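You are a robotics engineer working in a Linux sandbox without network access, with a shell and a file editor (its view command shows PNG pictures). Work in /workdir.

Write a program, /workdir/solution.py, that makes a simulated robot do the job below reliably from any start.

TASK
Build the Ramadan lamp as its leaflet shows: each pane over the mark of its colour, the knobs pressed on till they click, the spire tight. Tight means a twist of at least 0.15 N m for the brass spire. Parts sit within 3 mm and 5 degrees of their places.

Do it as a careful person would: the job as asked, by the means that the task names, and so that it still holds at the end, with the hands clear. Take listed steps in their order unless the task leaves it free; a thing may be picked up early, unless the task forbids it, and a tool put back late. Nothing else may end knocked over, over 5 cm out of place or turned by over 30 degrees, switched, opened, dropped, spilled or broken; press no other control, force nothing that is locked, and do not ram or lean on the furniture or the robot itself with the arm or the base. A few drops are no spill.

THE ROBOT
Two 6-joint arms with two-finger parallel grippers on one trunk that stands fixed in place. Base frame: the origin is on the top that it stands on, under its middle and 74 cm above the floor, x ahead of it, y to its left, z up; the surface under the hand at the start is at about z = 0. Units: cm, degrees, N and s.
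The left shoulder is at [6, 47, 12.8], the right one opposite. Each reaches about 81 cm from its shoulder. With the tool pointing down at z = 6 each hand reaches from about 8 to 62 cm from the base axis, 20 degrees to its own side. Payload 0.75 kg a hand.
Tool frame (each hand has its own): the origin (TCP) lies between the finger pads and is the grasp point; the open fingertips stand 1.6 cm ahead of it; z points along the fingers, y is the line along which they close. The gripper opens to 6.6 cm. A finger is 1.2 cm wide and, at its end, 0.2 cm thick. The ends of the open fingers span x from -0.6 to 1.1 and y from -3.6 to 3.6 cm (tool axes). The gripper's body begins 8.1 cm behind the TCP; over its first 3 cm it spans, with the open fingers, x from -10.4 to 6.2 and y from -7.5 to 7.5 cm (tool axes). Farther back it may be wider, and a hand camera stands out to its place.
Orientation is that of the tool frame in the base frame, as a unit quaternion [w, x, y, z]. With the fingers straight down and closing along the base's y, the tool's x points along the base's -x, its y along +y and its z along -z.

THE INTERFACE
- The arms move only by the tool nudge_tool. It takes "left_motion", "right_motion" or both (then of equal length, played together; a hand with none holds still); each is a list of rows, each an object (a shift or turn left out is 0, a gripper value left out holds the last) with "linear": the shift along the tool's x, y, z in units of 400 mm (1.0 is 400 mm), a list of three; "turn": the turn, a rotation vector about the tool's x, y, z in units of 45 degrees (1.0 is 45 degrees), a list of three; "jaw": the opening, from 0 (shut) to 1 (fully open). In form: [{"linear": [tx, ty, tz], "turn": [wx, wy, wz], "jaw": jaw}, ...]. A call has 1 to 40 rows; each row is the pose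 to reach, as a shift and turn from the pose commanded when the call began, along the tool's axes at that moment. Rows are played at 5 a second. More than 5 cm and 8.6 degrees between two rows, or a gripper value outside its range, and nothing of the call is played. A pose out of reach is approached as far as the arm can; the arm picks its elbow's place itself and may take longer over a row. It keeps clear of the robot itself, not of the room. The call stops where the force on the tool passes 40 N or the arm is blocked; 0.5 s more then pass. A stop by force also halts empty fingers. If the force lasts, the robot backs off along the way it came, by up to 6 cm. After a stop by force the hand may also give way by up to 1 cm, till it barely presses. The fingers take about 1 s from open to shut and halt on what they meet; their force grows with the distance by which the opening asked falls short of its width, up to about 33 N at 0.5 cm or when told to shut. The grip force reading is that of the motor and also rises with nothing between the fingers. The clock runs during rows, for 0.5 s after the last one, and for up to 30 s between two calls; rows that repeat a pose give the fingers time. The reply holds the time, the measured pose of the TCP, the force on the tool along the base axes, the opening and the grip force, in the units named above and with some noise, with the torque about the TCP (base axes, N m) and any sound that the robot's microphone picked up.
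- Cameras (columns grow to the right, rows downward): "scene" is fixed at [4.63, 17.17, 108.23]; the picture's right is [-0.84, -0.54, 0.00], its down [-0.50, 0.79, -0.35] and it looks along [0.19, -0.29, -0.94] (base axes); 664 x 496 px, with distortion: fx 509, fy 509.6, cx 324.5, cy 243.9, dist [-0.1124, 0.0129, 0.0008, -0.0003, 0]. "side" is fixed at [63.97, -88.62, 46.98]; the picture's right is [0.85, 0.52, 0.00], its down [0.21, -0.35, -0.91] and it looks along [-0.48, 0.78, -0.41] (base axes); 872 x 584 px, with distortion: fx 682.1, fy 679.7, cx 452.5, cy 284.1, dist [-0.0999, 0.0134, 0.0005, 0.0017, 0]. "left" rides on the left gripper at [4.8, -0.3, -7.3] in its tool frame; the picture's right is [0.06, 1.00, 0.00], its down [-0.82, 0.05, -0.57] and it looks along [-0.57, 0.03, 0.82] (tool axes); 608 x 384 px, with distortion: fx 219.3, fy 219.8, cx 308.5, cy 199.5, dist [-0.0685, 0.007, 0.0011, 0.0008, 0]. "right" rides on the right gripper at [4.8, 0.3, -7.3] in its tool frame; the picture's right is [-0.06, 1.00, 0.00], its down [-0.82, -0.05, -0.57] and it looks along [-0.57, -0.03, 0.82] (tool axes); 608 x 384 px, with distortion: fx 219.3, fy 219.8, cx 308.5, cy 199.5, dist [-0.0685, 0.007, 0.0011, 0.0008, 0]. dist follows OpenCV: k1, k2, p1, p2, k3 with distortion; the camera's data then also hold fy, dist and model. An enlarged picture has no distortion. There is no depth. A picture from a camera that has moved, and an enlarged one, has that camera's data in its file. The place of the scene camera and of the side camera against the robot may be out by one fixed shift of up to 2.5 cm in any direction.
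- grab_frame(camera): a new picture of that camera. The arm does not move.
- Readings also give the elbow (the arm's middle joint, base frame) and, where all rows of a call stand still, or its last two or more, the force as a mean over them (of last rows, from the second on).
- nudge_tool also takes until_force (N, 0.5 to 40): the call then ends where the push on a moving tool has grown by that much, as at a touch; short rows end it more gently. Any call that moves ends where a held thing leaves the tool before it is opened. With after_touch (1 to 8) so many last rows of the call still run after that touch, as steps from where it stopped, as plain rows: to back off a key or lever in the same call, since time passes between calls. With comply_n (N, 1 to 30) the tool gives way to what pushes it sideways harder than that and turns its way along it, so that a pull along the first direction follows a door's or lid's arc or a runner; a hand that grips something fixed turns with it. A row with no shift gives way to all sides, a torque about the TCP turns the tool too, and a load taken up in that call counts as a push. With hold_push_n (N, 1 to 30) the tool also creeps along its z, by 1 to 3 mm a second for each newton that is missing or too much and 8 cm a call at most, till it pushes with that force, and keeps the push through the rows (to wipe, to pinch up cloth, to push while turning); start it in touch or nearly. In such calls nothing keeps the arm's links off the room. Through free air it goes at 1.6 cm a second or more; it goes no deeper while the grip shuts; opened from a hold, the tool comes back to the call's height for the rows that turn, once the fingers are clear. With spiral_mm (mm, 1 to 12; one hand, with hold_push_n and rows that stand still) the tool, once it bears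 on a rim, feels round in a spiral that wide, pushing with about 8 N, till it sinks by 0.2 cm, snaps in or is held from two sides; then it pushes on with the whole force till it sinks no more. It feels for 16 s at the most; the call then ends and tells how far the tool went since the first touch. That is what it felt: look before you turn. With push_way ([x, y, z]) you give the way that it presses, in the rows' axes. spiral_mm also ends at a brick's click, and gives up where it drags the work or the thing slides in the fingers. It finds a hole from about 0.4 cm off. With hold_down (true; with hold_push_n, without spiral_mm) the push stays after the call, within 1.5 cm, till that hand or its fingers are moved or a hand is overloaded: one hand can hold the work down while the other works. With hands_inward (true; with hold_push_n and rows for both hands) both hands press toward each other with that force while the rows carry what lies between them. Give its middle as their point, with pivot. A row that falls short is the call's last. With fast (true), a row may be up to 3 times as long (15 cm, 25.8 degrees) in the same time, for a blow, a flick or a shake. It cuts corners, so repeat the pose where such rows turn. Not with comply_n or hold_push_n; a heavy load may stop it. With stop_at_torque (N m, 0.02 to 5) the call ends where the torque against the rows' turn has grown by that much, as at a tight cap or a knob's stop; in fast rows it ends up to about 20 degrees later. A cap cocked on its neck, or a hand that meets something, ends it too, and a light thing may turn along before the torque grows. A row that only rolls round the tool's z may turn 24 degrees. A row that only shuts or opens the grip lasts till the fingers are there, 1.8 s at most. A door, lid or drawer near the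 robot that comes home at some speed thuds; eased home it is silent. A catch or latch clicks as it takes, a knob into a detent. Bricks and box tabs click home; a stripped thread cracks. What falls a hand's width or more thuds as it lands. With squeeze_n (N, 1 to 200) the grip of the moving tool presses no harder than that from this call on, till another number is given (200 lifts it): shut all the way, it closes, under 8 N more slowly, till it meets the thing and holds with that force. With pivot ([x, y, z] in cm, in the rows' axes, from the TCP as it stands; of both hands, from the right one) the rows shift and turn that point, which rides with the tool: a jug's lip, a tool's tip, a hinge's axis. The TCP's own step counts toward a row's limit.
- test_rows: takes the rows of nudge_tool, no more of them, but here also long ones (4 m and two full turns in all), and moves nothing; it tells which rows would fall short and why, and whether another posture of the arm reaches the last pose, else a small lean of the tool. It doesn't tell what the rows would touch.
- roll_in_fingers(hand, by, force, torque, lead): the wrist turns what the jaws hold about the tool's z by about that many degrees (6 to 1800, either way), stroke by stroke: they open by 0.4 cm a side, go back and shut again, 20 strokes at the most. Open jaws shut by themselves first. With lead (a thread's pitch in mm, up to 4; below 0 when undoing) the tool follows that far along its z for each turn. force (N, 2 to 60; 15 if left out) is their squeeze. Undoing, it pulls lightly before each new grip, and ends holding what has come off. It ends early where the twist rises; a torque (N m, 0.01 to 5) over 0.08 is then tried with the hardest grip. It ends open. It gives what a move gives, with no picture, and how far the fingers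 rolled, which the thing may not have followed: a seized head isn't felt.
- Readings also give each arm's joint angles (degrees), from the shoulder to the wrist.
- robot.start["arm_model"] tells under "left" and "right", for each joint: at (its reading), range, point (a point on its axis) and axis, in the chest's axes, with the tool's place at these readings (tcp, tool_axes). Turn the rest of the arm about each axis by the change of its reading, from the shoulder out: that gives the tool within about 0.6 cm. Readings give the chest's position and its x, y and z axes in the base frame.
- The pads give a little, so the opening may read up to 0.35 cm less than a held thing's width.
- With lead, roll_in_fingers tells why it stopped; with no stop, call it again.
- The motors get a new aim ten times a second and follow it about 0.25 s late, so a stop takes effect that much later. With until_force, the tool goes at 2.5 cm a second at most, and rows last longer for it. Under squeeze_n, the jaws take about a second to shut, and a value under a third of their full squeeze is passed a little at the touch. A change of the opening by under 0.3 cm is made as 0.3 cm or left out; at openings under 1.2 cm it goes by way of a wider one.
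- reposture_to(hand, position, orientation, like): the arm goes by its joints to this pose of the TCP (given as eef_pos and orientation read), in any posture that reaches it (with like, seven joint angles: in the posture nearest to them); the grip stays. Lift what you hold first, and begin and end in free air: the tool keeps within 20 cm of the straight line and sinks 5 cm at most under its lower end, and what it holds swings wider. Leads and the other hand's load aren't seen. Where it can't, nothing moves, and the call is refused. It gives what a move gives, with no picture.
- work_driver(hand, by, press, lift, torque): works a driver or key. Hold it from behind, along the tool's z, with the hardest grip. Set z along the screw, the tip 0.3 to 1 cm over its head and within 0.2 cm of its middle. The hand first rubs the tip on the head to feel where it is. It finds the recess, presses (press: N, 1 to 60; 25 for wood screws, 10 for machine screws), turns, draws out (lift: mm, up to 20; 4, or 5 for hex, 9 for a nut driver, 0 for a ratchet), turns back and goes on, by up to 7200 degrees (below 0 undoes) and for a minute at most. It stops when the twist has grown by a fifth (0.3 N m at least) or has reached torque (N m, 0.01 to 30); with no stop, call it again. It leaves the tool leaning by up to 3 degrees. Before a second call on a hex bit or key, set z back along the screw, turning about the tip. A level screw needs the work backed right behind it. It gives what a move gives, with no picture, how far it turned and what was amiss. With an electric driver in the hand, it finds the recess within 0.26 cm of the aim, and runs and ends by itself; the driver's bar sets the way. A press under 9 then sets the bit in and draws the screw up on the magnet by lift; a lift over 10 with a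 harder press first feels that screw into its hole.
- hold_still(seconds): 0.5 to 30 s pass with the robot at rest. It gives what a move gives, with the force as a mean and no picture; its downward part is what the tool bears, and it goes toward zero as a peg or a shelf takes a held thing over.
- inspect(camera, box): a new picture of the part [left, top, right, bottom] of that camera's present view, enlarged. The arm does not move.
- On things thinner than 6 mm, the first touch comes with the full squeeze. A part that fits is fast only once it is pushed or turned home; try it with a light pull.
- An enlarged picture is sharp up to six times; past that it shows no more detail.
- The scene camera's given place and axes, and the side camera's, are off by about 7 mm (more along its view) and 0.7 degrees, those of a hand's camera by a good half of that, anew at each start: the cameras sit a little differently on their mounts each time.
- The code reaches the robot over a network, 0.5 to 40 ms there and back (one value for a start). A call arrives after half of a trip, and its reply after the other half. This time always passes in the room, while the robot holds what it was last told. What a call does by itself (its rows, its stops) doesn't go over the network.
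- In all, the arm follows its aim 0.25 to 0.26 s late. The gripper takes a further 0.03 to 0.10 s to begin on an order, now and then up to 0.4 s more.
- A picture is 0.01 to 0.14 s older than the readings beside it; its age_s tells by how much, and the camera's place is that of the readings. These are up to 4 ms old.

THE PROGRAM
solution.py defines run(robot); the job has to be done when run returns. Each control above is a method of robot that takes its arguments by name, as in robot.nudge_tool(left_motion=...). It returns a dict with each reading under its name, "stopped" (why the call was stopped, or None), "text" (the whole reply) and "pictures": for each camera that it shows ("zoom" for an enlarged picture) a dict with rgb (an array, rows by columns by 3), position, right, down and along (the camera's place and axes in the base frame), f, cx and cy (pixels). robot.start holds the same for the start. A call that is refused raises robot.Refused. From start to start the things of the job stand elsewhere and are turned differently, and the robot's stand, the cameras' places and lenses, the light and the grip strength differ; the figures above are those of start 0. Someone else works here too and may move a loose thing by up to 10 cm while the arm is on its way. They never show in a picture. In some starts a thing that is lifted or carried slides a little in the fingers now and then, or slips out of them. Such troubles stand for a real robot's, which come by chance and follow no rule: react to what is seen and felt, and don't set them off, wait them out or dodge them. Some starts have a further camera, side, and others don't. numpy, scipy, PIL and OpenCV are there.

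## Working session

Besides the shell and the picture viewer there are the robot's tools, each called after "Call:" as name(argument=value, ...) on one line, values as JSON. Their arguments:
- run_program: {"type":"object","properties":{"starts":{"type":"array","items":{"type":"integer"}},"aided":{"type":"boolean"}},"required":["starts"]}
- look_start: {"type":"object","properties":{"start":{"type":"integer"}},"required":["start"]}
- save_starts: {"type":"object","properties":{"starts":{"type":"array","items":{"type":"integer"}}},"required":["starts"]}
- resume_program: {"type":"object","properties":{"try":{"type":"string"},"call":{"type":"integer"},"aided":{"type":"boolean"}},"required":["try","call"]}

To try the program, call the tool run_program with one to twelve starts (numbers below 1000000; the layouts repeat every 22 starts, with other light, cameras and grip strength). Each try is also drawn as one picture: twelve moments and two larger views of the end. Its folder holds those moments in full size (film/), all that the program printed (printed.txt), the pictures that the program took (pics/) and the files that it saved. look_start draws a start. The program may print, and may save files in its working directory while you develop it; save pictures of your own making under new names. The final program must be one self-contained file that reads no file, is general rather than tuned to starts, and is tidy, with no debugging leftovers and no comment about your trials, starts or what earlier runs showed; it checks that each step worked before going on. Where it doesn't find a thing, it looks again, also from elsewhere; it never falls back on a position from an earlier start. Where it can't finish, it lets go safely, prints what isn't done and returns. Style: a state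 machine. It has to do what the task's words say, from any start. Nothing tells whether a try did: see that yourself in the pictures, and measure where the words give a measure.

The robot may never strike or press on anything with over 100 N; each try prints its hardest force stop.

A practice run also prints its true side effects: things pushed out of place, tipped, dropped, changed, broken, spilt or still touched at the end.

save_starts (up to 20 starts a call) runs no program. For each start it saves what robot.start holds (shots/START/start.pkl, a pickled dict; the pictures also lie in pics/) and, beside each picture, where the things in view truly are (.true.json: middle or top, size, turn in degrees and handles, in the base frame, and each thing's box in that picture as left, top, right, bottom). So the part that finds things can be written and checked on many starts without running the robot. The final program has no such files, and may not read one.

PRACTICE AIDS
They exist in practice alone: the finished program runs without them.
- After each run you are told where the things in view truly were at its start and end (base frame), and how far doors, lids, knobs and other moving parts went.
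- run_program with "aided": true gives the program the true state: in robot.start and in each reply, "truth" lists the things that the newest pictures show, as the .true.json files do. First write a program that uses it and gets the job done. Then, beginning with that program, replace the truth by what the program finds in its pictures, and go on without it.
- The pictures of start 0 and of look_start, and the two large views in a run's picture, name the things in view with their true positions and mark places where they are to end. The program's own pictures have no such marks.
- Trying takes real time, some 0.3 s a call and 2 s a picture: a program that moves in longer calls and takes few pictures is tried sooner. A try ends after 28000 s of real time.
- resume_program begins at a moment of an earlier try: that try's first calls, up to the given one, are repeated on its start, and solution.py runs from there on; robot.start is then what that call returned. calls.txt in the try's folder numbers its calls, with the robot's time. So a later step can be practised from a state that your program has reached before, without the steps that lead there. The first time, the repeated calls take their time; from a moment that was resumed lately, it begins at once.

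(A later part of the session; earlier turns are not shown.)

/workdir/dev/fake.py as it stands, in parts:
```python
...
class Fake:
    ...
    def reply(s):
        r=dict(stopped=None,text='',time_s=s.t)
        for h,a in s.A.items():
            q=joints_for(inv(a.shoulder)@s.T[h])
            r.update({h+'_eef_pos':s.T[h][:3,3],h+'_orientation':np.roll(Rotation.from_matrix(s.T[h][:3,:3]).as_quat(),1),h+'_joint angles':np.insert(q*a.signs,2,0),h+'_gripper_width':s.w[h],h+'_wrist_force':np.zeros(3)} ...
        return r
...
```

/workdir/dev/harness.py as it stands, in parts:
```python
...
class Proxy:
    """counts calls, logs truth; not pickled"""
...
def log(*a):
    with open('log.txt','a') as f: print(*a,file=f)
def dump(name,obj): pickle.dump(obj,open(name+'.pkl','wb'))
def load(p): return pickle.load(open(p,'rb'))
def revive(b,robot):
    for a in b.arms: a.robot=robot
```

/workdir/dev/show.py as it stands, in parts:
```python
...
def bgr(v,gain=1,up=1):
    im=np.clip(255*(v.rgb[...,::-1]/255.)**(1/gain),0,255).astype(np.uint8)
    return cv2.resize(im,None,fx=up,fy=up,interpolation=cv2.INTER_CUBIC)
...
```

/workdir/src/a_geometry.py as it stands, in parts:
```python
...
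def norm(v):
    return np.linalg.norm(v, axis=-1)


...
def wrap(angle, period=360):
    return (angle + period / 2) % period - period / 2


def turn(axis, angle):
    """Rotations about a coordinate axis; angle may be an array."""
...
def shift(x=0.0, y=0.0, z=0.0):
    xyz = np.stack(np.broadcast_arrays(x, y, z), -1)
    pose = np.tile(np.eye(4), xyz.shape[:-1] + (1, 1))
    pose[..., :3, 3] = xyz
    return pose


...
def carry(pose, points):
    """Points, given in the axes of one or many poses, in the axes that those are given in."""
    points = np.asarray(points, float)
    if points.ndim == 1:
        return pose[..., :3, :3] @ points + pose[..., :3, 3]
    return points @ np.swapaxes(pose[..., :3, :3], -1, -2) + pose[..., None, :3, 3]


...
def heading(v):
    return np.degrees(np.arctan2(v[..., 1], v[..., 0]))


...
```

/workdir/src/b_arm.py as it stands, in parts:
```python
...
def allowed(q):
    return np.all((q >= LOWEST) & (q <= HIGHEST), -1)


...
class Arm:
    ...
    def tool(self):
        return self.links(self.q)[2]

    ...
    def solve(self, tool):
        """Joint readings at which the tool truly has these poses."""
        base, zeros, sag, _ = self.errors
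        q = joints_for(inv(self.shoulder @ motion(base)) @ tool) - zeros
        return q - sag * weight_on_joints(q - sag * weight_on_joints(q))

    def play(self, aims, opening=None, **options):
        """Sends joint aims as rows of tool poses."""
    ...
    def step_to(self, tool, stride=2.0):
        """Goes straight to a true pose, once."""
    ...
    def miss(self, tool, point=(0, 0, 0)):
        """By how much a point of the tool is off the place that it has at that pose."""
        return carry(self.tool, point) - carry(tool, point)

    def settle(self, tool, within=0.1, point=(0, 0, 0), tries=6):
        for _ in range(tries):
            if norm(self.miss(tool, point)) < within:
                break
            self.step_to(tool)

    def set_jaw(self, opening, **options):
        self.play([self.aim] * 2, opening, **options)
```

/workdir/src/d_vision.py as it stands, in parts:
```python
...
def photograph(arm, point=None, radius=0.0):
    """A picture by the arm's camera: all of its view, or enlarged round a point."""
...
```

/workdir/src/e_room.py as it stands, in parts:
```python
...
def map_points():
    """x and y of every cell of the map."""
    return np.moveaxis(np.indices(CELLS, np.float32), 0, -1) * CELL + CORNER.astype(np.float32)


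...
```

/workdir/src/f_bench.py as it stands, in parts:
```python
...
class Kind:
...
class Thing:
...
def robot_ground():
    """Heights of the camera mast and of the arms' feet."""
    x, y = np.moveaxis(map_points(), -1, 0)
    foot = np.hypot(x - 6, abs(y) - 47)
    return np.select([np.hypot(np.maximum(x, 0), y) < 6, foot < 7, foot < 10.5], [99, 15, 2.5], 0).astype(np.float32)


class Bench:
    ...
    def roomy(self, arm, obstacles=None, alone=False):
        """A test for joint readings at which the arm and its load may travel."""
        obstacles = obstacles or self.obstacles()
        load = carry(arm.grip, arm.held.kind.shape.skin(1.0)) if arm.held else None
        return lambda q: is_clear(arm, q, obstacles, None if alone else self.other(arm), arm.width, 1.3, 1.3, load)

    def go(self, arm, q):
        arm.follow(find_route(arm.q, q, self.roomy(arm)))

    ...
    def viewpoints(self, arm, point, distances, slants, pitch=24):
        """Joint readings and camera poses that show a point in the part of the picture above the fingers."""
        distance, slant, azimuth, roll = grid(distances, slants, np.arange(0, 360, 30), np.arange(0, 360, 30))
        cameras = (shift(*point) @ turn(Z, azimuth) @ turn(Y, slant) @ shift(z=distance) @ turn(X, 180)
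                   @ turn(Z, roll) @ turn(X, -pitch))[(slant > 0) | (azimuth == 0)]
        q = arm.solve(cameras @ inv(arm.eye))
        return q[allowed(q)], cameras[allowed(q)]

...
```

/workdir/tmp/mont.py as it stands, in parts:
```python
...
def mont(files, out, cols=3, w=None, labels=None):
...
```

```bash
cd /workdir; cat src/e_room.py src/f_bench.py; cat solution.py dev/harness.py dev/show.py dev/fake.py
```

```text
from d_vision import *

# ------------------------------------------------------------------------------- keeping clear

CELL, CORNER, CELLS = 0.2, np.array([-16.0, -76.0]), (440, 760)  # the map's rows run along x
MARGINS = (0.0, 0.2, 0.4, 0.8, 1.4, 2.2)
PALM_POINTS = PALM.skin(1.8)
FOREARM_POINTS = Shape(box(-2.5, 2.5, -2.5, 2.5, 8, FOREARM + 2)).skin(4.0)


def disc(radius):
    return cv2.getStructuringElement(cv2.MORPH_ELLIPSE, (2 * round(radius / CELL) + 1,) * 2)


def cells(points):
    index = np.clip(np.round((np.nan_to_num(points[..., :2]) - CORNER) / CELL).astype(int), 0, np.subtract(CELLS, 1))
    return index[..., 0], index[..., 1]


def map_points():
    """x and y of every cell of the map."""
    return np.moveaxis(np.indices(CELLS, np.float32), 0, -1) * CELL + CORNER.astype(np.float32)


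def finger_points(width):
    return np.vstack([carry(pose, shape.skin(0.6)) for shape, pose in fingers(width)])


class Obstacles:
    """A height map of all that stands on the table."""

    def __init__(self, heights, bodies=()):
        heights = heights.copy()
        for shape, pose in bodies:
            points = carry(pose, shape.skin(0.14))
            np.maximum.at(heights, cells(points), points[:, 2].astype(np.float32))
        heights[heights <= 0] = -9
        self.layers = np.stack([cv2.dilate(heights, disc(margin)) for margin in MARGINS[1:]], -1)

    def gap(self, points):
        """The least distance from each set of points to an obstacle, up to the widest margin."""
        above = np.maximum(points[..., 2:].astype(np.float32) - self.layers[cells(points)], 0)
        return np.minimum(np.hypot(above.min(-2), MARGINS[:-1]).min(-1), MARGINS[-1])


def outline_of(arm, q, width):
    """Points of the fingers, and of the palm and the forearm, at these joint readings."""
    elbow, _, tool = arm.links(q)
    return carry(tool, finger_points(width)), np.concatenate([carry(tool, PALM_POINTS), carry(elbow, FOREARM_POINTS)], -2)


def coarse_points(arm, q):
    """Few points that lie within 3 cm of every part of the hand and the forearm."""
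    elbow, _, tool = arm.links(q)
    hand = [(0, 0, z) for z in range(0, -21, -4)] + [(0, y, z) for y in (-5, 5) for z in (-4, -9)] + [(-8, 0, -10), (4, 0, -9)]
    return np.concatenate([carry(tool, hand), carry(elbow, [(0, 0, z) for z in range(0, 30, 5)])], -2)


def is_clear(arm, q, obstacles, other, width, finger_gap, body_gap, load=None):
    """Whether the arm keeps off the obstacles, itself and the other arm at each of these joint readings."""
    q = np.atleast_2d(q)
    clear = allowed(q)
    for batch in np.array_split(np.flatnonzero(clear), clear.sum() // 200 + 1):
        tips, body = outline_of(arm, q[batch], width)
        elbow, _, tool = arm.links(q[batch])
        palm = carry(inv(elbow) @ tool, PALM_POINTS)
        good = ~np.any((norm(palm[..., :2]) < 4.2) & (palm[..., 2] < FOREARM - 7.5), -1)
        good &= (obstacles.gap(tips) >= finger_gap) & (tips[..., 2].min(-1) >= min(finger_gap, 0.1))
        good &= (obstacles.gap(body) >= body_gap) & (body[..., 2].min(-1) >= 1.2)
        if load is not None:
            points = carry(tool, load)
            good &= (obstacles.gap(points) >= finger_gap) & (points[..., 2].min(-1) >= finger_gap)
        if other is not None:
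            apart = norm(coarse_points(arm, q[batch])[:, :, None] - coarse_points(other, other.q))
            good &= apart.min((1, 2), initial=99) > 9
        clear[batch] = good
    return clear


def find_route(start, goal, clear):
    """Corners of a way in joint space on which clear holds, by two trees that grow toward each other."""
    def free(a, b):
        return clear(np.linspace(a, b, int(abs(b - a).max() / 2) + 3)[1:-1]).all()

    chance, trees = np.random.default_rng(1), [[[start]], [[goal]]]
    for attempt in range(400):
        grown, waiting = trees[attempt % 2], trees[1 - attempt % 2]
        branch = grown[0]
        if attempt:
            target = start + (goal - start) * chance.random() + chance.normal((0, -12, -8, 0, 0, 0), (20, 18, 18, 20, 20, 30))
            branch = min(grown, key=lambda b: norm(b[-1] - target))
            if not (clear(target)[0] and free(branch[-1], target)):
                continue
            branch = branch + [target]
            grown.append(branch)
        partner = min(waiting, key=lambda b: norm(b[-1] - branch[-1]))
        if free(branch[-1], partner[-1]):
            return (branch + partner[::-1])[::1 if attempt % 2 == 0 else -1][1:]
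    raise Setback("no free way for the arm")
from e_room import *

# --------------------------------------------------------------------------------------- the bench

UPRIGHT = np.eye(4)
ON_TABLE = np.array([1, 1, 0.1, 0.4, 0.4, 6])  # typical doubts about a thing that rests on the table


@dataclass(eq=False)
class Kind:
    name: str
    shape: Shape
    colour: str


@dataclass(eq=False)
class Thing:
    kind: Kind
    pose: np.ndarray

    @property
    def middle(self):
        return carry(self.pose, self.kind.shape.middle)

    @property
    def body(self):
        return self.kind.shape, self.pose


def unseen_ground():
    """Heights to keep above while the table has not been looked at."""
    x, y = np.moveaxis(map_points(), -1, 0)
    return np.maximum(16 + 2.5 * np.maximum(x - 54, 0), robot_ground())


def robot_ground():
    """Heights of the camera mast and of the arms' feet."""
    x, y = np.moveaxis(map_points(), -1, 0)
    foot = np.hypot(x - 6, abs(y) - 47)
    return np.select([np.hypot(np.maximum(x, 0), y) < 6, foot < 7, foot < 10.5], [99, 15, 2.5], 0).astype(np.float32)


class Bench:
    """What is known of the table, and the arms' safe ways over it."""

    def __init__(self, robot):
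        self.left, self.right = self.arms = [Arm(robot, "left"), Arm(robot, "right")]
        self.ground = unseen_ground()
        self.things = []

    def other(self, arm):
        return self.right if arm is self.left else self.left

    def bodies(self, *without):
        return [thing.body for thing in self.things if thing not in without]

    def obstacles(self, *without):
        return Obstacles(self.ground, self.bodies(*without, *[arm.held for arm in self.arms]))

    def roomy(self, arm, obstacles=None, alone=False):
        """A test for joint readings at which the arm and its load may travel."""
        obstacles = obstacles or self.obstacles()
        load = carry(arm.grip, arm.held.kind.shape.skin(1.0)) if arm.held else None
        return lambda q: is_clear(arm, q, obstacles, None if alone else self.other(arm), arm.width, 1.3, 1.3, load)

    def go(self, arm, q):
        arm.follow(find_route(arm.q, q, self.roomy(arm)))

    def park(self, arm):
        side = np.sign(arm.shoulder[1, 3])
        self.go(arm, arm.solve(shift(26, 42 * side, 29) @ turn(Y, 180)))

    def viewpoints(self, arm, point, distances, slants, pitch=24):
        """Joint readings and camera poses that show a point in the part of the picture above the fingers."""
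        distance, slant, azimuth, roll = grid(distances, slants, np.arange(0, 360, 30), np.arange(0, 360, 30))
        cameras = (shift(*point) @ turn(Z, azimuth) @ turn(Y, slant) @ shift(z=distance) @ turn(X, 180)
                   @ turn(Z, roll) @ turn(X, -pitch))[(slant > 0) | (azimuth == 0)]
        q = arm.solve(cameras @ inv(arm.eye))
        return q[allowed(q)], cameras[allowed(q)]

    def sweep(self):
        """Wide pictures of the whole table."""
        views = []
        for arm in self.arms:
            self.park(self.other(arm))
            side = np.sign(arm.shoulder[1, 3])
            for column, y in enumerate((48, 28, 6)):
                for x in (14, 28, 42)[::1 if column % 2 else -1]:
                    target = np.array([x, y * side, 0])
                    q, cameras = self.viewpoints(arm, target, [34, 38], [0, 10, 20, 30], 28)
                    cost = norm(cameras[:, :2, 3] - target[:2]) + 15 * abs(cameras[:, 0, 0]) + 0.03 * norm(q - arm.q)
                    q = q[np.argsort(cost)[:60]]
                    for choice in q[self.roomy(arm)(q)][:1]:
                        self.go(arm, choice)
                        views.append(photograph(arm))
        return views


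def seen_from_above(view, image, height):
    """A picture of a view laid onto the map at a height."""
    lens = np.array([[view.focal, 0, view.centre[0]], [0, view.focal, view.centre[1]], [0, 0, 1]])
    plane = np.array([[0, CELL, CORNER[0]], [CELL, 0, CORNER[1]], [0, 0, height], [0, 0, 1]])
    return cv2.warpPerspective(image, lens @ inv(view.pose)[:3] @ plane, CELLS[::-1], flags=cv2.INTER_LINEAR | cv2.WARP_INVERSE_MAP)


def spot_frame(views):
    """The frame is the only brass thing that fills a disc as wide as its deck."""
    guesses = []
    for view in views:
        brass = seen_from_above(view, tint(view.smooth(), "brass"), DECK - 1)
        filled = cv2.filter2D(brass, -1, disc(6.6) / disc(6.6).sum())
        cell = np.unravel_index(filled.argmax(), CELLS)
        guesses.append((filled[cell], CORNER + CELL * np.array(cell), view))
    found = []
    for _, place, view in sorted(guesses, key=lambda guess: -guess[0])[:4]:
        for yaw in (0, 20, 40):
            found.append(measure_frame(view, shift(*place) @ turn(Z, yaw), 1.0, 8))
    pose, agreeing = max(found, key=lambda result: result[1])
    if agreeing < 0.25:
        raise Setback("the frame is not to be seen")
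    return shift(*pose[:2, 3]) @ turn(Z, heading(pose[:3, 0]))


def measure_frame(view, pose, doubt, yaw_doubt):
    spread = np.array([doubt, doubt, doubt, 2 * doubt, 2 * doubt, yaw_doubt])
    pose, _ = match_outline(FRAME, "brass", pose, [view], spread, pose @ shift(z=5), blurs=(1.2, 0.6, 0.3, 0.15)[int(doubt < 1):])
    return match_edges(FRAME, pose, [view], spread, pose @ shift(z=5))


def fit_errors(sightings, frame):
    """Sets the arms' errors so that all sightings (view, frame's pose in the camera's axes) agree.

    Gives the frame's pose and each sighting's misfit in cm.
    """
    marks = hexagon([(7, 0), (5.6, PIN_TOP)]).reshape(-1, 3)
    arms = list(dict.fromkeys(view.arm for view, _ in sightings))
    doubts = np.array([[0.2] * 3 + [0.3] * 3, [2.0] * 6, [1.5] * 6, [0.4] * 3 + [0.6] * 3])

    def misfits(x):
        pose = frame @ motion(np.c_[x[:, :2], np.zeros((len(x), 3)), x[:, 2]])
        rows = []
        for view, seen in sightings:
            errors = x[:, 3:].reshape(len(x), -1, 4, 6)[:, arms.index(view.arm)] * doubts
            camera = view.arm.links(view.q, errors)[2] @ view.arm.mount @ motion(errors[:, 3])
            expected, wanted = carry(inv(camera) @ pose, marks), carry(seen, marks)
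            rows.append((expected[..., :2] / expected[..., 2:] - wanted[:, :2] / wanted[:, 2:]) * wanted[:, 2:])
        return np.stack(rows, 1).reshape(len(x), len(sightings), -1)

    x = least_squares(lambda x: np.c_[misfits(x).reshape(len(x), -1) / 0.03, x[:, 3:]], 3 + 24 * len(arms), 4)
    for arm, errors in zip(arms, x[3:].reshape(-1, 4, 6) * doubts):
        arm.errors = errors
    return frame @ shift(x[0], x[1]) @ turn(Z, x[2]), np.sqrt(np.mean(misfits(x[None])[0] ** 2, 1))


def calibrate(bench, frame):
    """Finds each arm's errors from pictures of the frame, taken in very different postures."""
    sightings = []
    for arm in bench.arms[::-1]:
        bench.park(bench.other(arm))
        q, _ = bench.viewpoints(arm, carry(frame, (0, 0, 6)), [28, 35], [0, 15, 30, 45], 22)
        q = q[bench.roomy(arm)(q)]
        chosen = [q[norm(q - q.mean(0)).argmin()]]
        while len(chosen) < 9:
            chosen.append(q[norm((q[:, None] - chosen) * (2, 1.5, 1.2, 1, 1, 0.4)).min(1).argmax()])
        for number in range(len(chosen)):
            bench.go(arm, chosen.pop(norm(np.array(chosen) - arm.q).argmin()))
            view = photograph(arm, carry(frame, (0, 0, 6)), 12 if number < 2 else 10)
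            pose, agreeing = measure_frame(view, frame, *((1.5, 4) if number < 3 else (0.5, 1.5)))
            if agreeing > 0.25:
                sightings.append((view, inv(view.pose) @ pose))
                frame, misfits = fit_errors(sightings, frame)
    return frame, misfits
import sys; sys.path.insert(0,'/workdir/dev')
from harness import *
import f_bench
from f_bench import *
def run(robot):
    robot=Proxy(robot); b=Bench(robot); S=[]
    m0=f_bench.measure_frame
    def m(v,p,*a):
        r=m0(v,p,*a); log(robot.n,six_of(inv(p)@r[0]),round(r[1],2)); S.append((v,inv(v.pose)@r[0])); return r
    f_bench.measure_frame=m
    views=b.sweep()
    F=spot_frame(views); log(six_of(F)); S.clear()
    F,mis=calibrate(b,F); log('CAL',six_of(F)[[0,1,5]],len(mis),mis.max()*10,time.process_time())
    dump('cal',(b,views,F,S,robot.n))
import os; os.environ["OPENBLAS_NUM_THREADS"]="1"
import sys,pickle,time,copy,glob; sys.path.insert(0,'/workdir/src')
import numpy as np
np.set_printoptions(precision=2,suppress=True,linewidth=200)
class Proxy:
    """counts calls, logs truth; not pickled"""
    def __init__(s,robot): s._r=robot; s.start=robot.start; s.Refused=robot.Refused; s.n=0; s.truth=[]; s.t=0
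    def __getattr__(s,name):
        if name.startswith('__'): raise AttributeError(name)
        f=getattr(s._r,name)
        def call(**k):
            s.n+=1; r=f(**k); s.t=r.get('time_s',s.t)
            if 'truth' in r: s.truth=r['truth']
            return r
        return call
    def __reduce__(s): return (type(None),())
def log(*a):
    with open('log.txt','a') as f: print(*a,file=f)
def dump(name,obj): pickle.dump(obj,open(name+'.pkl','wb'))
def load(p): return pickle.load(open(p,'rb'))
def revive(b,robot):
    for a in b.arms: a.robot=robot
from harness import *
sys.path.insert(0,'/workdir/tmp')
from mont import mont
from d_vision import *
def bgr(v,gain=1,up=1):
    im=np.clip(255*(v.rgb[...,::-1]/255.)**(1/gain),0,255).astype(np.uint8)
    return cv2.resize(im,None,fx=up,fy=up,interpolation=cv2.INTER_CUBIC)
def dots(im,v,shape,pose,col=(255,0,255),others=(),block=True,sp=3):
    up=im.shape[1]/v.size[0]; bl=v.blockers
    if not block: v.blockers=[]
    try: p,_=v.edges(shape,pose,others,sp/up)
    except Exception as e: p=np.zeros((0,3))
    v.blockers=bl
    for u,w in (v.pixels(carry(pose,p))+.5)*up-.5: im[int(round(w)),int(round(u))]=col
    return im
def ortho(v,plane,x0,x1,y0,y1,s=40,gain=1,step=1):
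    """picture laid on the x-y plane of `plane`, with a cm grid (y up)"""
    X_,Y_=np.meshgrid(np.arange(x0,x1,1/s),np.arange(y1,y0,-1/s))
    im=sample(bgr(v,gain),v.pixels(carry(plane,np.stack([X_,Y_,0*X_],-1)))).copy()
    for x in np.arange(np.ceil(x0),x1,step): c=int((x-x0)*s); im[::4,c]=(0,0,255) if x==0 else (0,255,0); cv2.putText(im,'%g'%x,(c+1,im.shape[0]-4),0,.35,(0,255,255))
    for y in np.arange(np.floor(y1),y0,-step): c=int((y1-y)*s); im[c,::4]=(0,0,255) if y==0 else (0,255,0); cv2.putText(im,'%g'%y,(1,c-2),0,.35,(0,255,255))
    return im
def facing(v,pose):
    """plane through pose's z axis that faces the camera"""
    return pose@turn(Z,heading(carry(inv(pose),v.pose[:3,3]))+90)@turn(X,90)
from harness import *
from b_arm import *
class Fake:
    """kinematic stand-in for planning tests"""
    Refused=RuntimeError
    def __init__(s,n):
        s.start=load(f'/workdir/shots/{n}/start.pkl'); s.A={h:Arm(s,h) for h in('left','right')}
        s.T={h:a.as_read(a.q) for h,a in s.A.items()}; s.w={h:6.6 for h in s.A}; s.t=0; s.n=0
    def __reduce__(s): return (type(None),())
    def reply(s):
        r=dict(stopped=None,text='',time_s=s.t)
        for h,a in s.A.items():
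            q=joints_for(inv(a.shoulder)@s.T[h])
            r.update({h+'_eef_pos':s.T[h][:3,3],h+'_orientation':np.roll(Rotation.from_matrix(s.T[h][:3,:3]).as_quat(),1),h+'_joint angles':np.insert(q*a.signs,2,0),h+'_gripper_width':s.w[h],h+'_wrist_force':np.zeros(3)})
        return r
    def nudge_tool(s,**k):
        s.n+=1
        for h in s.A:
            rows=k.get(h+'_motion')
            if rows:
                P=[s.T[h]]+[s.T[h]@motion(np.r_[np.multiply(r['linear'],40),np.multiply(r['turn'],45)]) for r in rows]
                d=six_of(inv(np.array(P[:-1]))@np.array(P[1:])); assert len(rows)<=40 and norm(d[:,:3]).max()<5 and norm(d[:,3:]).max()<8.6,d
                s.T[h]=P[-1]; s.t+=.5+.2*len(rows)
                if 'jaw' in rows[0]: s.w[h]=rows[0]['jaw']*6.6
        return s.reply()
    def inspect(s,camera,box):
        s.n+=1; a=s.A[camera]; C=s.T[camera]@a.mount; z=608/(box[2]-box[0])
        return dict(pictures=dict(zoom=dict(rgb=np.zeros((384,608,3),np.uint8),f=219.3*z,cx=(308.5-box[0])*z,cy=(199.5-box[1])*z,position=C[:3,3],right=C[:3,0],down=C[:3,1],along=C[:3,2])))
```

View /workdir/start0/pics/000_scene.png

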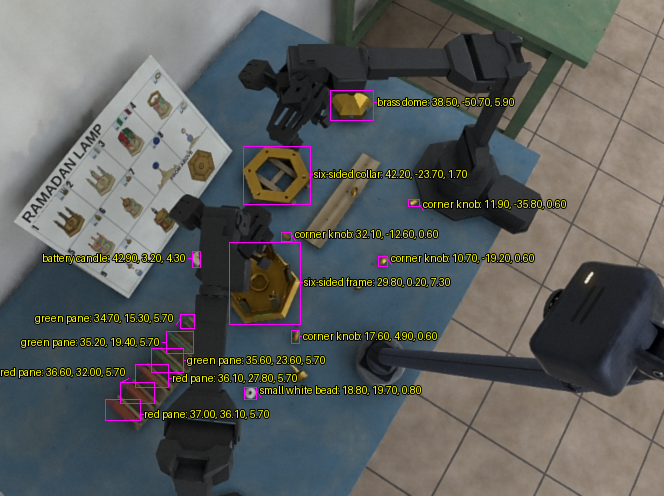

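View /workdir/start0/pics/000_side.png

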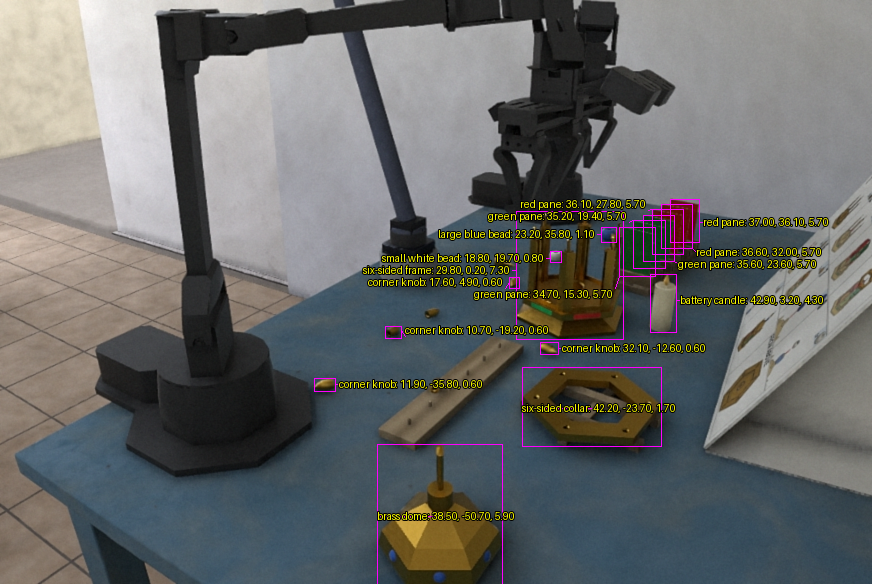

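```bash
cd /workdir; cat tmp/mont.py; cat tmp/c1.py; ls shots shots/0 shots/0/pics; python -c "
import json
for t in json.load(open('shots/0/pics/000_scene.true.json')): print(t)
" | cut -c1-330
```

```text
import sys, cv2, numpy as np
def mont(files, out, cols=3, w=None, labels=None):
    ims=[cv2.imread(f) if isinstance(f,str) else f for f in files]
    if w is None: w=max(i.shape[1] for i in ims)
    ims=[cv2.resize(i,(w,int(round(i.shape[0]*w/i.shape[1]))),interpolation=cv2.INTER_AREA) for i in ims]
    h=max(i.shape[0] for i in ims)
    rows=(len(ims)+cols-1)//cols
    M=np.zeros((rows*h,cols*w,3),np.uint8)
    for k,i in enumerate(ims):
        r,c=divmod(k,cols); M[r*h:r*h+i.shape[0],c*w:(c+1)*w]=i
        l=labels[k] if labels else (files[k][-28:] if isinstance(files[k],str) else str(k))
        cv2.putText(M,l,(c*w+4,r*h+14),0,0.45,(0,255,255),1)
    cv2.imwrite(out,M)
if __name__=="__main__":
    mont(sys.argv[4:],sys.argv[1],int(sys.argv[2]),int(sys.argv[3]))
import sys; sys.path.insert(0,'/workdir/dev')
from show import *
from f_bench import *
for n in (3,8,7,11,2):
    b,views,F,S,_=load(f'runs/016_start{n}/cal.pkl')
    F,m=fit_errors(S,F); print(n,m*10); print(b.left.errors[1:3].ravel(),b.right.errors[1:3].ravel())
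    if n in(3,8):
        for v,s in S:
            v.place()
        k=m.argmax(); v=S[k][0]; print(k,v.q,six_of(inv(F)@v.pose@S[k][1]))
        print(open(f'runs/016_start{n}/log.txt').read().split('\n')[13+k])
shots:
0
1
10
11
2
3
4
5
6
7
8
9

shots/0:
pics
start.pkl

shots/0/pics:
000_left.json
000_left.png
000_left.true.json
000_right.json
000_right.png
000_right.true.json
000_scene.json
000_scene.png
000_scene.true.json
000_side.json
000_side.png
000_side.true.json
time_s
things
```

```bash
cd /workdir; python -c "
import json
for n in (0,):
  for t in json.load(open(f'shots/{n}/pics/000_scene.true.json'))['things']: print(t)
" | cut -c1-260 | head -30
cat > solution.py <<'E'
import sys; sys.path.insert(0,'/workdir/dev')
from harness import *
from f_bench import *
def run(robot):
    b,views,F,S,_=load('/workdir/runs/014_start0/cal.pkl'); revive(b,robot)
    a=b.left; o=b.right
    b.ground=robot_ground(); x,y=np.moveaxis(map_points(),-1,0); b.ground=np.maximum(b.ground,np.where((x>32)&(abs(y)>11)|(x>41),11,2.5)+2.5*np.maximum(x-54,0)).astype(np.float32)
    fr=Thing(Kind('frame',FRAME,'brass'),F); b.things=[fr]
    # grip a post radially at its corner wing
    best=[]
    for k in range(6):
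      for s in (1,-1):
        for flip in (0,180):
            g=turn(Z,60*k+30*s)@shift(5.6,-s*2.65,11.9)@turn(Z,90+flip)@turn(Y,180)@shift(-PAD[0])
            q=a.solve(F@g); 
            if allowed(q) and allowed(a.solve(shift(z=6)@F@g)): best.append((q[2]-0.1*abs(q[5]),k,s,flip,g))
    best.sort(key=lambda r:-r[0]); g=best[0][-1]; log(best[0][:4])
    q,C=b.viewpoints(o,carry(F,(0,0,7)),[26],[60,70],22); ok=b.roomy(o)(q); q=q[ok]; C=C[ok]
    b.go(o,q[(norm(C[:,:2,3]-(15,-25))+10*abs(C[:,2,0])).argmin()])
    a.set_jaw(2.6)
    b.go(a,a.solve(shift(z=6)@F@g)); a.settle(shift(z=6)@F@g)
    for z in (3.5,2,1,0): a.step_to(shift(z=z)@F@g)
    a.settle(F@g); log(a.miss(F@g))
    V=[photograph(o,carry(F,(0,0,8)),12)]
    a.set_jaw(0); a.play([a.aim]*4); log(a.reply['text'])
    T=a.tool
    a.step_to(shift(z=3.5)@T); a.play([a.aim]*4);log(a.reply['text']); V.append(photograph(o,carry(F,(0,0,10)),12)); V.append(photograph(a))
    T2=shift(-6,-3)@T
    a.step_to(shift(z=3.5)@T2); V.append(photograph(o,carry(F,(-6,-3,10)),14))
    for z in (1.5,.5,0,-.1): a.step_to(shift(z=z)@T2); log(a.force,a.miss(T2))
    a.set_jaw(2.6); a.step_to(shift(z=6)@T2); V.append(photograph(o))
    dump('v',V)
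E
```

```text
{'name': 'six-sided frame', 'centre': [29.8, 0.2, 7.3], 'size': [17.1, 14.8, 14.6], 'yaw': -79.0, 'tilt': 0, 'foot_top_z': [0.0, 14.6], 'box': [229, 242, 300, 324]}
{'name': 'battery candle', 'centre': [42.9, 3.2, 4.3], 'size': [3.0, 3.0, 8.6], 'yaw': 54.0, 'tilt': 0, 'foot_top_z': [0.0, 8.6], 'box': [192, 251, 200, 267]}
{'name': 'red pane', 'centre': [37.0, 36.1, 5.7], 'size': [5.4, 0.3, 9.0], 'yaw': -6.0, 'tilt': 0, 'foot_top_z': [1.2, 10.2], 'box': [105, 399, 140, 420]}
{'name': 'green pane', 'centre': [35.6, 23.6, 5.7], 'size': [5.4, 0.3, 9.0], 'yaw': -6.0, 'tilt': 0, 'foot_top_z': [1.2, 10.2], 'box': [151, 348, 183, 372]}
{'name': 'red pane', 'centre': [36.6, 32.0, 5.7], 'size': [5.4, 0.3, 9.0], 'yaw': -6.0, 'tilt': 0, 'foot_top_z': [1.2, 10.2], 'box': [120, 382, 154, 403]}
{'name': 'green pane', 'centre': [35.2, 19.4, 5.7], 'size': [5.4, 0.3, 9.0], 'yaw': -6.0, 'tilt': 0, 'foot_top_z': [1.2, 10.2], 'box': [166, 331, 193, 353]}
{'name': 'red pane', 'centre': [36.1, 27.8, 5.7], 'size': [5.4, 0.3, 9.0], 'yaw': -6.0, 'tilt': 0, 'foot_top_z': [1.2, 10.2], 'box': [135, 364, 168, 387]}
{'name': 'green pane', 'centre': [34.7, 15.3, 5.7], 'size': [5.4, 0.3, 9.0], 'yaw': -6.0, 'tilt': 0, 'foot_top_z': [1.2, 10.2], 'box': [180, 314, 194, 328]}
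{'name': 'six-sided collar', 'centre': [42.2, -23.7, 1.7], 'size': [15.9, 13.8, 1.0], 'yaw': -95.0, 'tilt': 0, 'foot_top_z': [1.2, 2.2], 'box': [243, 146, 310, 204]}
{'name': 'brass dome', 'centre': [38.5, -50.7, 5.9], 'size': [11.1, 9.6, 11.7], 'yaw': 92.0, 'tilt': 0, 'foot_top_z': [0.0, 11.7], 'box': [330, 90, 373, 120]}
{'name': 'large blue bead', 'centre': [23.2, 35.8, 1.1], 'size': [3.0, 2.9, 2.2], 'yaw': -105.0, 'tilt': 0, 'foot_top_z': [0.0, 2.2]}
{'name': 'small white bead', 'centre': [18.8, 19.7, 0.8], 'size': [2.2, 2.1, 1.6], 'yaw': 31.0, 'tilt': 0, 'foot_top_z': [0.0, 1.6], 'box': [244, 387, 256, 399]}
{'name': 'corner knob', 'centre': [11.9, -35.8, 0.6], 'size': [1.3, 1.3, 2.4], 'yaw': 147.0, 'tilt': 90, 'foot_top_z': [-0.2, 1.4], 'box': [408, 199, 419, 206]}
{'name': 'corner knob', 'centre': [17.6, 4.9, 0.6], 'size': [1.3, 1.3, 2.4], 'yaw': -168.0, 'tilt': 90, 'foot_top_z': [-0.2, 1.4], 'box': [291, 330, 299, 343]}
{'name': 'corner knob', 'centre': [10.7, -19.2, 0.6], 'size': [1.3, 1.3, 2.4], 'yaw': -5.0, 'tilt': 90, 'foot_top_z': [-0.2, 1.4], 'box': [378, 256, 387, 266]}
{'name': 'corner knob', 'centre': [32.1, -12.6, 0.6], 'size': [1.3, 1.3, 2.4], 'yaw': -102.0, 'tilt': 90, 'foot_top_z': [-0.2, 1.4], 'box': [281, 232, 291, 241]}
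```

Call:
resume_program(try="014_start0", call=77)

```text
start 0: the program ran to its end; ended at 186 s after 28 calls; force stops 0; side effects: none; picture: runs/017_start0/film.png
truly, at the start (base frame, cm): six-sided frame middle [29.8, 0.2, 7.3], turned -79.0 degrees; battery candle middle [42.9, 3.2, 4.3], turned 54.0 degrees; red pane middle [37.0, 36.1, 5.7], turned -6.0 degrees; green pane middle [35.6, 23.6, 5.7], turned -6.0 degrees; red pane middle [36.6, 32.0, 5.7], turned -6.0 degrees; green pane middle [35.2, 19.4, 5.7], turned -6.0 degrees; red pane middle [36.1, 27.8, 5.7], turned -6.0 degrees; green pane middle [34.7, 15.3, 5.7], turned -6.0 degrees; six-sided collar middle [42.2, -23.7, 1.7], turned -95.0 degrees; brass dome middle [38.5, -50.7, 5.9], turned 92.0 degrees; large blue bead middle [23.2, 35.8, 1.1], turned -105.0 degrees; small white bead middle [18.8, 19.7, 0.8], turned 31.0 degrees; corner knob middle [11.9, -35.8, 0.6], turned 147.0 degrees; corner knob middle [17.6, 4.9, 0.6], turned -168.0 degrees; corner knob middle [10.7, -19.2, 0.6], turned -5.0 degrees; corner knob middle [32.1, -12.6, 0.6], turned -102.0 degrees
truly, at the end (base frame, cm): six-sided frame middle [25.1, -2.4, 7.3], turned -63.0 degrees; battery candle middle [42.9, 3.2, 4.3], turned 54.0 degrees; red pane middle [37.0, 36.1, 5.7], turned -6.0 degrees; green pane middle [35.6, 23.6, 5.7], turned -6.0 degrees; red pane middle [36.6, 32.0, 5.7], turned -6.0 degrees; green pane middle [35.2, 19.4, 5.7], turned -6.0 degrees; red pane middle [36.1, 27.8, 5.7], turned -6.0 degrees; green pane middle [34.7, 15.3, 5.7], turned -6.0 degrees; six-sided collar middle [42.2, -23.7, 1.7], turned -95.0 degrees; brass dome middle [38.5, -50.7, 5.9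], turned 92.0 degrees; large blue bead middle [23.2, 35.8, 1.1], turned -105.0 degrees; small white bead middle [18.8, 19.7, 0.8], turned 31.0 degrees; corner knob middle [11.9, -35.8, 0.6], turned 147.0 degrees; corner knob middle [17.6, 4.9, 0.6], turned -168.0 degrees; corner knob middle [10.7, -19.2, 0.6], turned -5.0 degrees; corner knob middle [32.1, -12.6, 0.6], turned -102.0 degrees
```

```bash
cd /workdir; cut -c1-420 runs/017_start0/log.txt | head -60; python -c "
import sys; sys.path.insert(0,'dev')
from show import *
from f_bench import *
V=load('runs/017_start0/v.pkl'); mont([bgr(v) for v in V],'tmp/a.png',3,520)"
```

```text
(np.float64(72.9913450994738), 1, -1, 180)
[-0.05 -0.02 -0.06]
time_s: 174.6
left_eef_pos: [29.14, 5.96, 11.56]
left_orientation: [0.007, 0.161, 0.987, 0.011]
left_wrist_force: [-3.5, 6.7, -0.5]
left_mean force: [-3.45, 6.3, 0.03]
left_wrist_torque: [-0.35, -0.13, 0.0]
left_gripper_width: 1.54
left_gripper_force: 33.0
left_joint angles: [61.2, 24.7, 0.0, 77.0, -1.5, 78.9, 42.9]
left_elbow: [14.6, 31.3, 37.59]
right_eef_pos: [23.05, -12.29, 17.05]
right_orientation: [0.344, -0.46, 0.797, 0.188]
right_wrist_force: [0.1, -0.1, 0.4]
right_mean force: [-0.32, -1.12, 0.99]
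right_wrist_torque: [0.05, 0.03, -0.02]
right_gripper_width: 6.59
right_gripper_force: 0.0
right_joint angles: [66.9, -16.8, 0.0, 131.1, -16.8, 20.6, 20.1]
right_elbow: [4.79, -49.7, 43.2]
left joints allow a turn about the tool's z of: [210.0, -130.0]
chest position: [0.01, 0.01, 12.81]
chest axes: [[1.0, 0.0, 0.0], [0.0, 1.0, 0.0], [0.0, 0.0, 1.0]]
time_s: 177.5
left_eef_pos: [29.07, 6.25, 13.51]
left_orientation: [-0.004, 0.156, 0.987, 0.025]
left_wrist_force: [-1.3, 1.4, -18.2]
left_mean force: [-1.24, 1.57, -18.31]
left_wrist_torque: [0.27, -0.28, 0.1]
left_gripper_width: 1.57
left_gripper_force: 33.5
left_joint angles: [61.1, 24.8, 0.0, 73.0, -1.4, 84.8, 43.2]
left_elbow: [14.7, 31.2, 37.49]
right_eef_pos: [23.04, -12.29, 17.03]
right_orientation: [0.344, -0.46, 0.797, 0.188]
right_wrist_force: [-0.8, -1.2, 0.2]
right_mean force: [-0.22, -0.68, 0.23]
right_wrist_torque: [0.02, 0.01, -0.05]
right_gripper_width: 6.59
right_gripper_force: 0.0
right_joint angles: [66.9, -16.8, 0.0, 131.2, -16.8, 20.6, 20.1]
right_elbow: [4.79, -49.7, 43.2]
left joints allow a turn about the tool's z of: [210.0, -130.0]
chest position: [0.01, 0.01, 12.81]
chest axes: [[1.0, 0.0, -0.0001], [0.0, 1.0, 0.0], [0.0001, 0.0, 1.0]]
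[ 3.6 -3.6 -6.3] [0.31 0.04 2.06]
[-0.5  5.6 -2.5] [-0.16 -0.01  1.11]
[-3.7 14.1  4.5] [-0.36 -0.07  0.47]
[-5.2 17.6 10.8] [-0.35 -0.07  0.47]Traceback (most recent call last):
  File "<string>", line 5, in <module>
    V=load('runs/017_start0/v.pkl'); mont([bgr(v) for v in V],'tmp/a.png',3,520)
  File "/workdir/dev/harness.py", line 20, in load
    def load(p): return pickle.load(open(p,'rb'))
                        ~~~~~~~~~~~^^^^^^^^^^^^^^
AttributeError: Can't get attribute 'Robot' on <module '__main__' (<class '_frozen_importlib.BuiltinImporter'>)>
```

View /workdir/tmp/a.png

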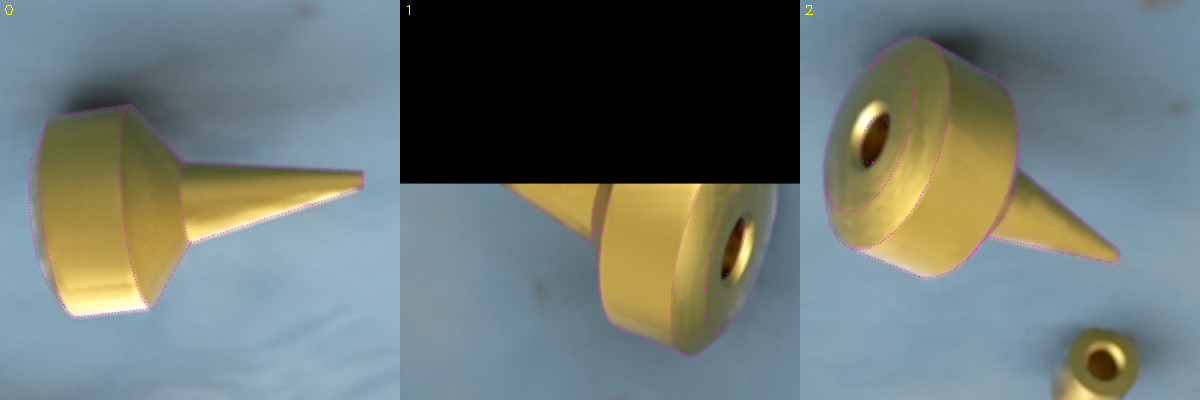

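View /workdir/runs/017_start0/film.png

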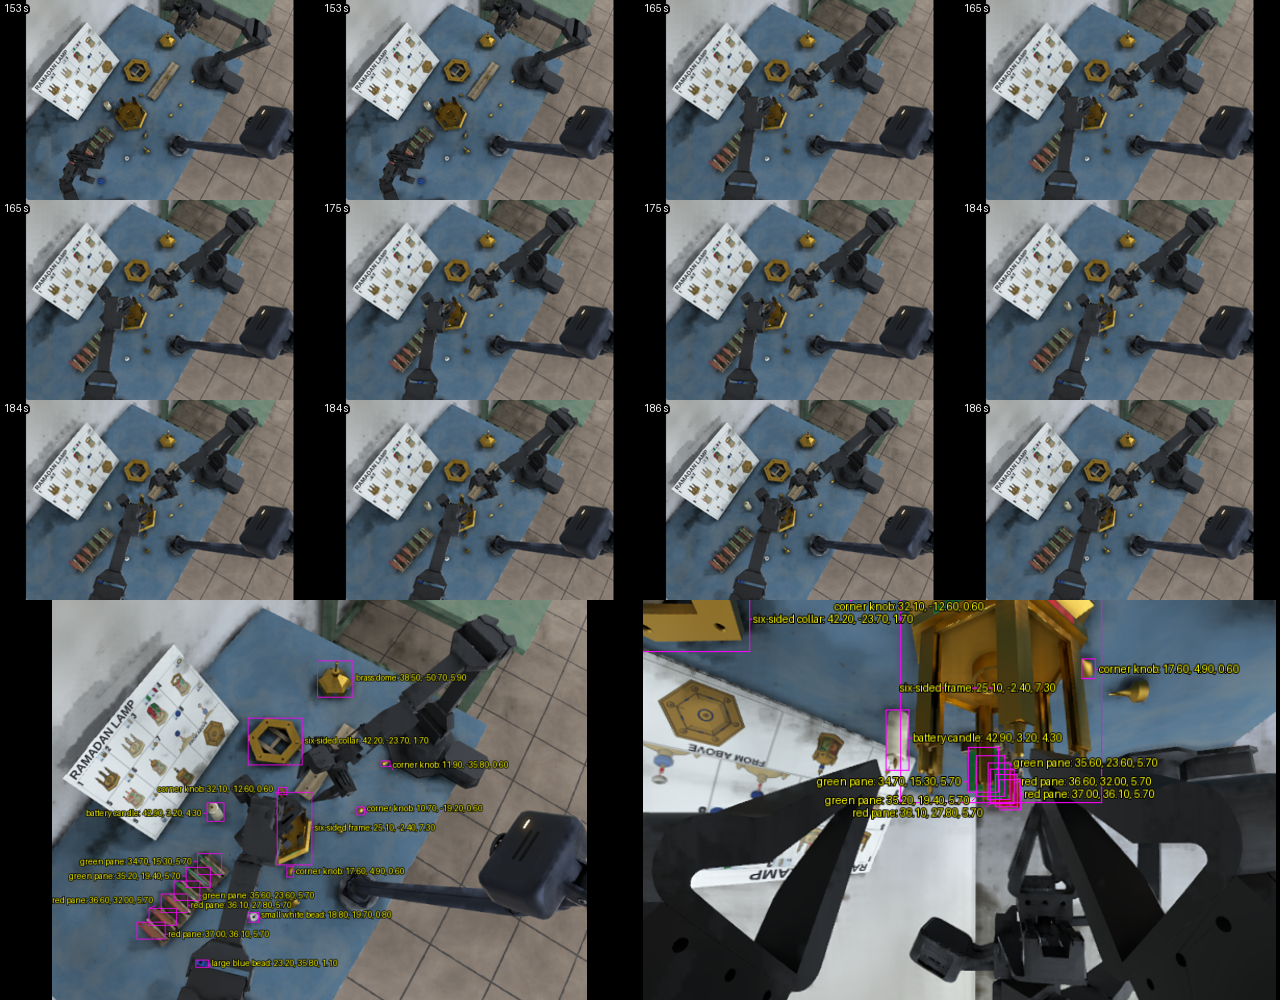

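```bash
cd /workdir; ls runs/017_start0/pics | tail -12; python tmp/mont.py tmp/a.png 3 520 $(ls runs/017_start0/pics/*.png | tail -5)
```

```text
098_zoom.json
098_zoom.png
112_zoom.json
112_zoom.png
118_zoom.json
118_zoom.png
119_zoom.json
119_zoom.png
121_zoom.json
121_zoom.png
129_zoom.json
129_zoom.png
```

View /workdir/tmp/a.png

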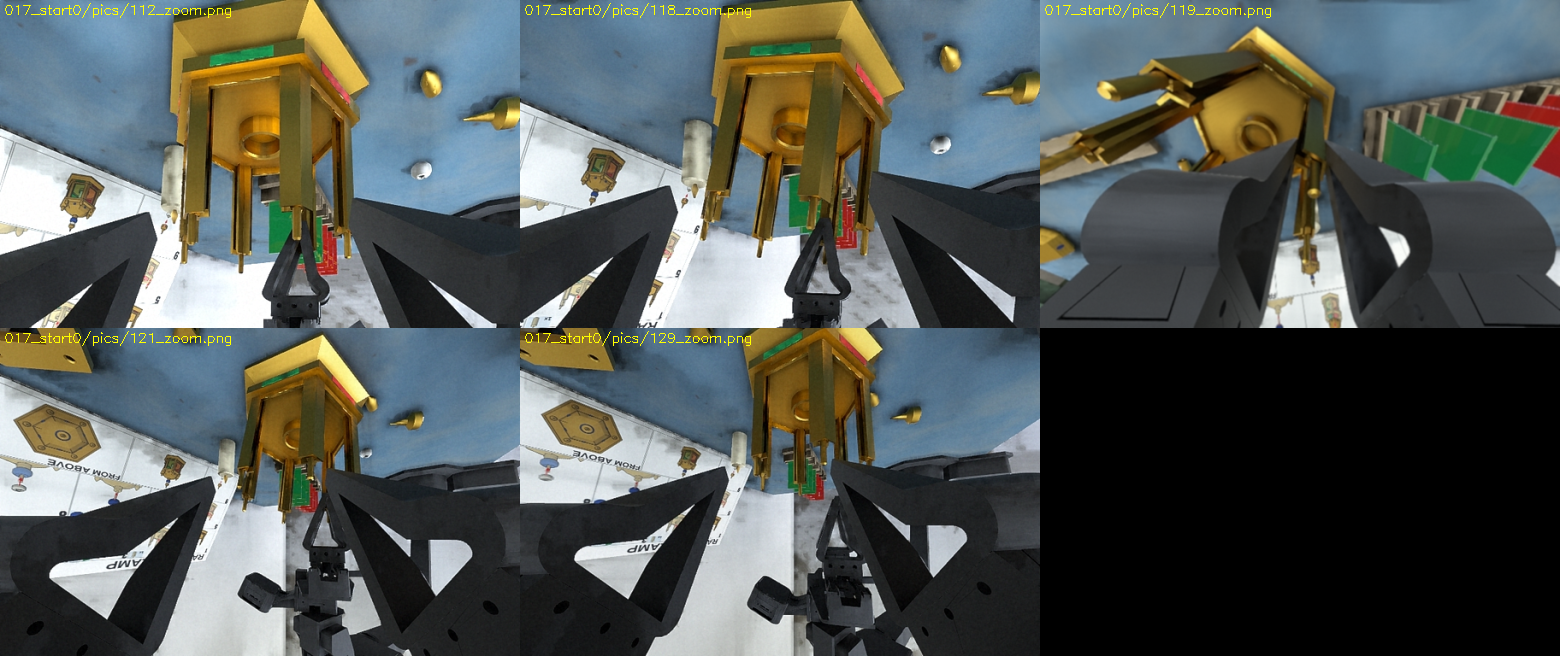

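```bash
cd /workdir
cat > solution.py <<'E'
import sys; sys.path.insert(0,'/workdir/dev')
from harness import *
from f_bench import *
def run(robot):
    robot=Proxy(robot)
    b,views,F,S,_=load('/workdir/runs/014_start0/cal.pkl'); revive(b,robot)
    a=b.left; o=b.right
    b.ground=robot_ground(); x,y=np.moveaxis(map_points(),-1,0); b.ground=np.maximum(b.ground,np.where((x>32)&(abs(y)>11)|(x>41),11,2.5)+2.5*np.maximum(x-54,0)).astype(np.float32)
    fr=Thing(Kind('frame',FRAME,'brass'),F); b.things=[fr]
    best=[]; D=shift(-10,-3)
    for k in range(6):
      for tilt in (45,55,65):
        for flip in (0,180):
            g=turn(Z,60*k)@shift(6.3,0,6.0)@turn(Y,tilt)@turn(Z,flip)@turn(Y,180)@shift(-PAD[0],0,-0.7)
            q=a.solve(np.array([F@g,F@g@shift(z=-5),D@F@g]))
            if allowed(q).all() and b.roomy(a)(q[1])[0]: best.append((abs(wrap(heading((F@turn(Z,60*k))[:3,0])-160)),k,tilt,flip,g))
    best.sort(key=lambda r:r[0]); g=best[0][-1]; log([r[:4] for r in best])
    a.set_jaw(3.4)
    b.go(a,a.solve(F@g@shift(z=-5))); a.settle(F@g@shift(z=-5))
    for z in (2.5,1,0): a.step_to(F@g@shift(z=-z))
    a.settle(F@g); log(a.miss(F@g))
    a.set_jaw(0); a.play([a.aim]*4); log(a.width)
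    T=a.tool; V=[photograph(a)]
    for s in np.linspace(0,1,6)[1:]:
        G=shift(-10*s,-3*s)@T; a.step_to(G,1.0); log(a.force,a.miss(G),a.width)
    V.append(photograph(a))
    a.set_jaw(3.4); a.step_to(a.tool@shift(z=-5)); V.append(photograph(a))
E
```

```text
(no output)
```

Call:
resume_program(try="014_start0", call=77)

```text
start 0: the program crashed; ended at 153 s after 0 calls; force stops 0; side effects: none; picture: runs/018_start0/film.png
truly, at the start (base frame, cm): six-sided frame middle [29.8, 0.2, 7.3], turned -79.0 degrees; battery candle middle [42.9, 3.2, 4.3], turned 54.0 degrees; red pane middle [37.0, 36.1, 5.7], turned -6.0 degrees; green pane middle [35.6, 23.6, 5.7], turned -6.0 degrees; red pane middle [36.6, 32.0, 5.7], turned -6.0 degrees; green pane middle [35.2, 19.4, 5.7], turned -6.0 degrees; red pane middle [36.1, 27.8, 5.7], turned -6.0 degrees; green pane middle [34.7, 15.3, 5.7], turned -6.0 degrees; six-sided collar middle [42.2, -23.7, 1.7], turned -95.0 degrees; brass dome middle [38.5, -50.7, 5.9], turned 92.0 degrees; large blue bead middle [23.2, 35.8, 1.1], turned -105.0 degrees; small white bead middle [18.8, 19.7, 0.8], turned 31.0 degrees; corner knob middle [11.9, -35.8, 0.6], turned 147.0 degrees; corner knob middle [17.6, 4.9, 0.6], turned -168.0 degrees; corner knob middle [10.7, -19.2, 0.6], turned -5.0 degrees; corner knob middle [32.1, -12.6, 0.6], turned -102.0 degrees
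truly, at the end (base frame, cm): six-sided frame middle [29.8, 0.2, 7.3], turned -79.0 degrees; battery candle middle [42.9, 3.2, 4.3], turned 54.0 degrees; red pane middle [37.0, 36.1, 5.7], turned -6.0 degrees; green pane middle [35.6, 23.6, 5.7], turned -6.0 degrees; red pane middle [36.6, 32.0, 5.7], turned -6.0 degrees; green pane middle [35.2, 19.4, 5.7], turned -6.0 degrees; red pane middle [36.1, 27.8, 5.7], turned -6.0 degrees; green pane middle [34.7, 15.3, 5.7], turned -6.0 degrees; six-sided collar middle [42.2, -23.7, 1.7], turned -95.0 degrees; brass dome middle [38.5, -50.7, 5.9], turned 92.0 degrees; large blue bead middle [23.2, 35.8, 1.1], turned -105.0 degrees; small white bead middle [18.8, 19.7, 0.8], turned 31.0 degrees; corner knob middle [11.9, -35.8, 0.6], turned 147.0 degrees; corner knob middle [17.6, 4.9, 0.6], turned -168.0 degrees; corner knob middle [10.7, -19.2, 0.6], turned -5.0 degrees; corner knob middle [32.1, -12.6, 0.6], turned -102.0 degrees
Traceback (most recent call last):
  File "solution.py", line 17, in run
    best.sort(key=lambda r:r[0]); g=best[0][-1]; log([r[:4] for r in best])
                                    ~~~~^^^
IndexError: list index out of range
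```

```bash
cd /workdir; cat runs/018_start0/log.txt;  python tmp/mont.py tmp/a.png 3 500 $(ls runs/018_start0/pics/*.png | tail -3)
```

```text
cat: runs/018_start0/log.txt: No such file or directory
```

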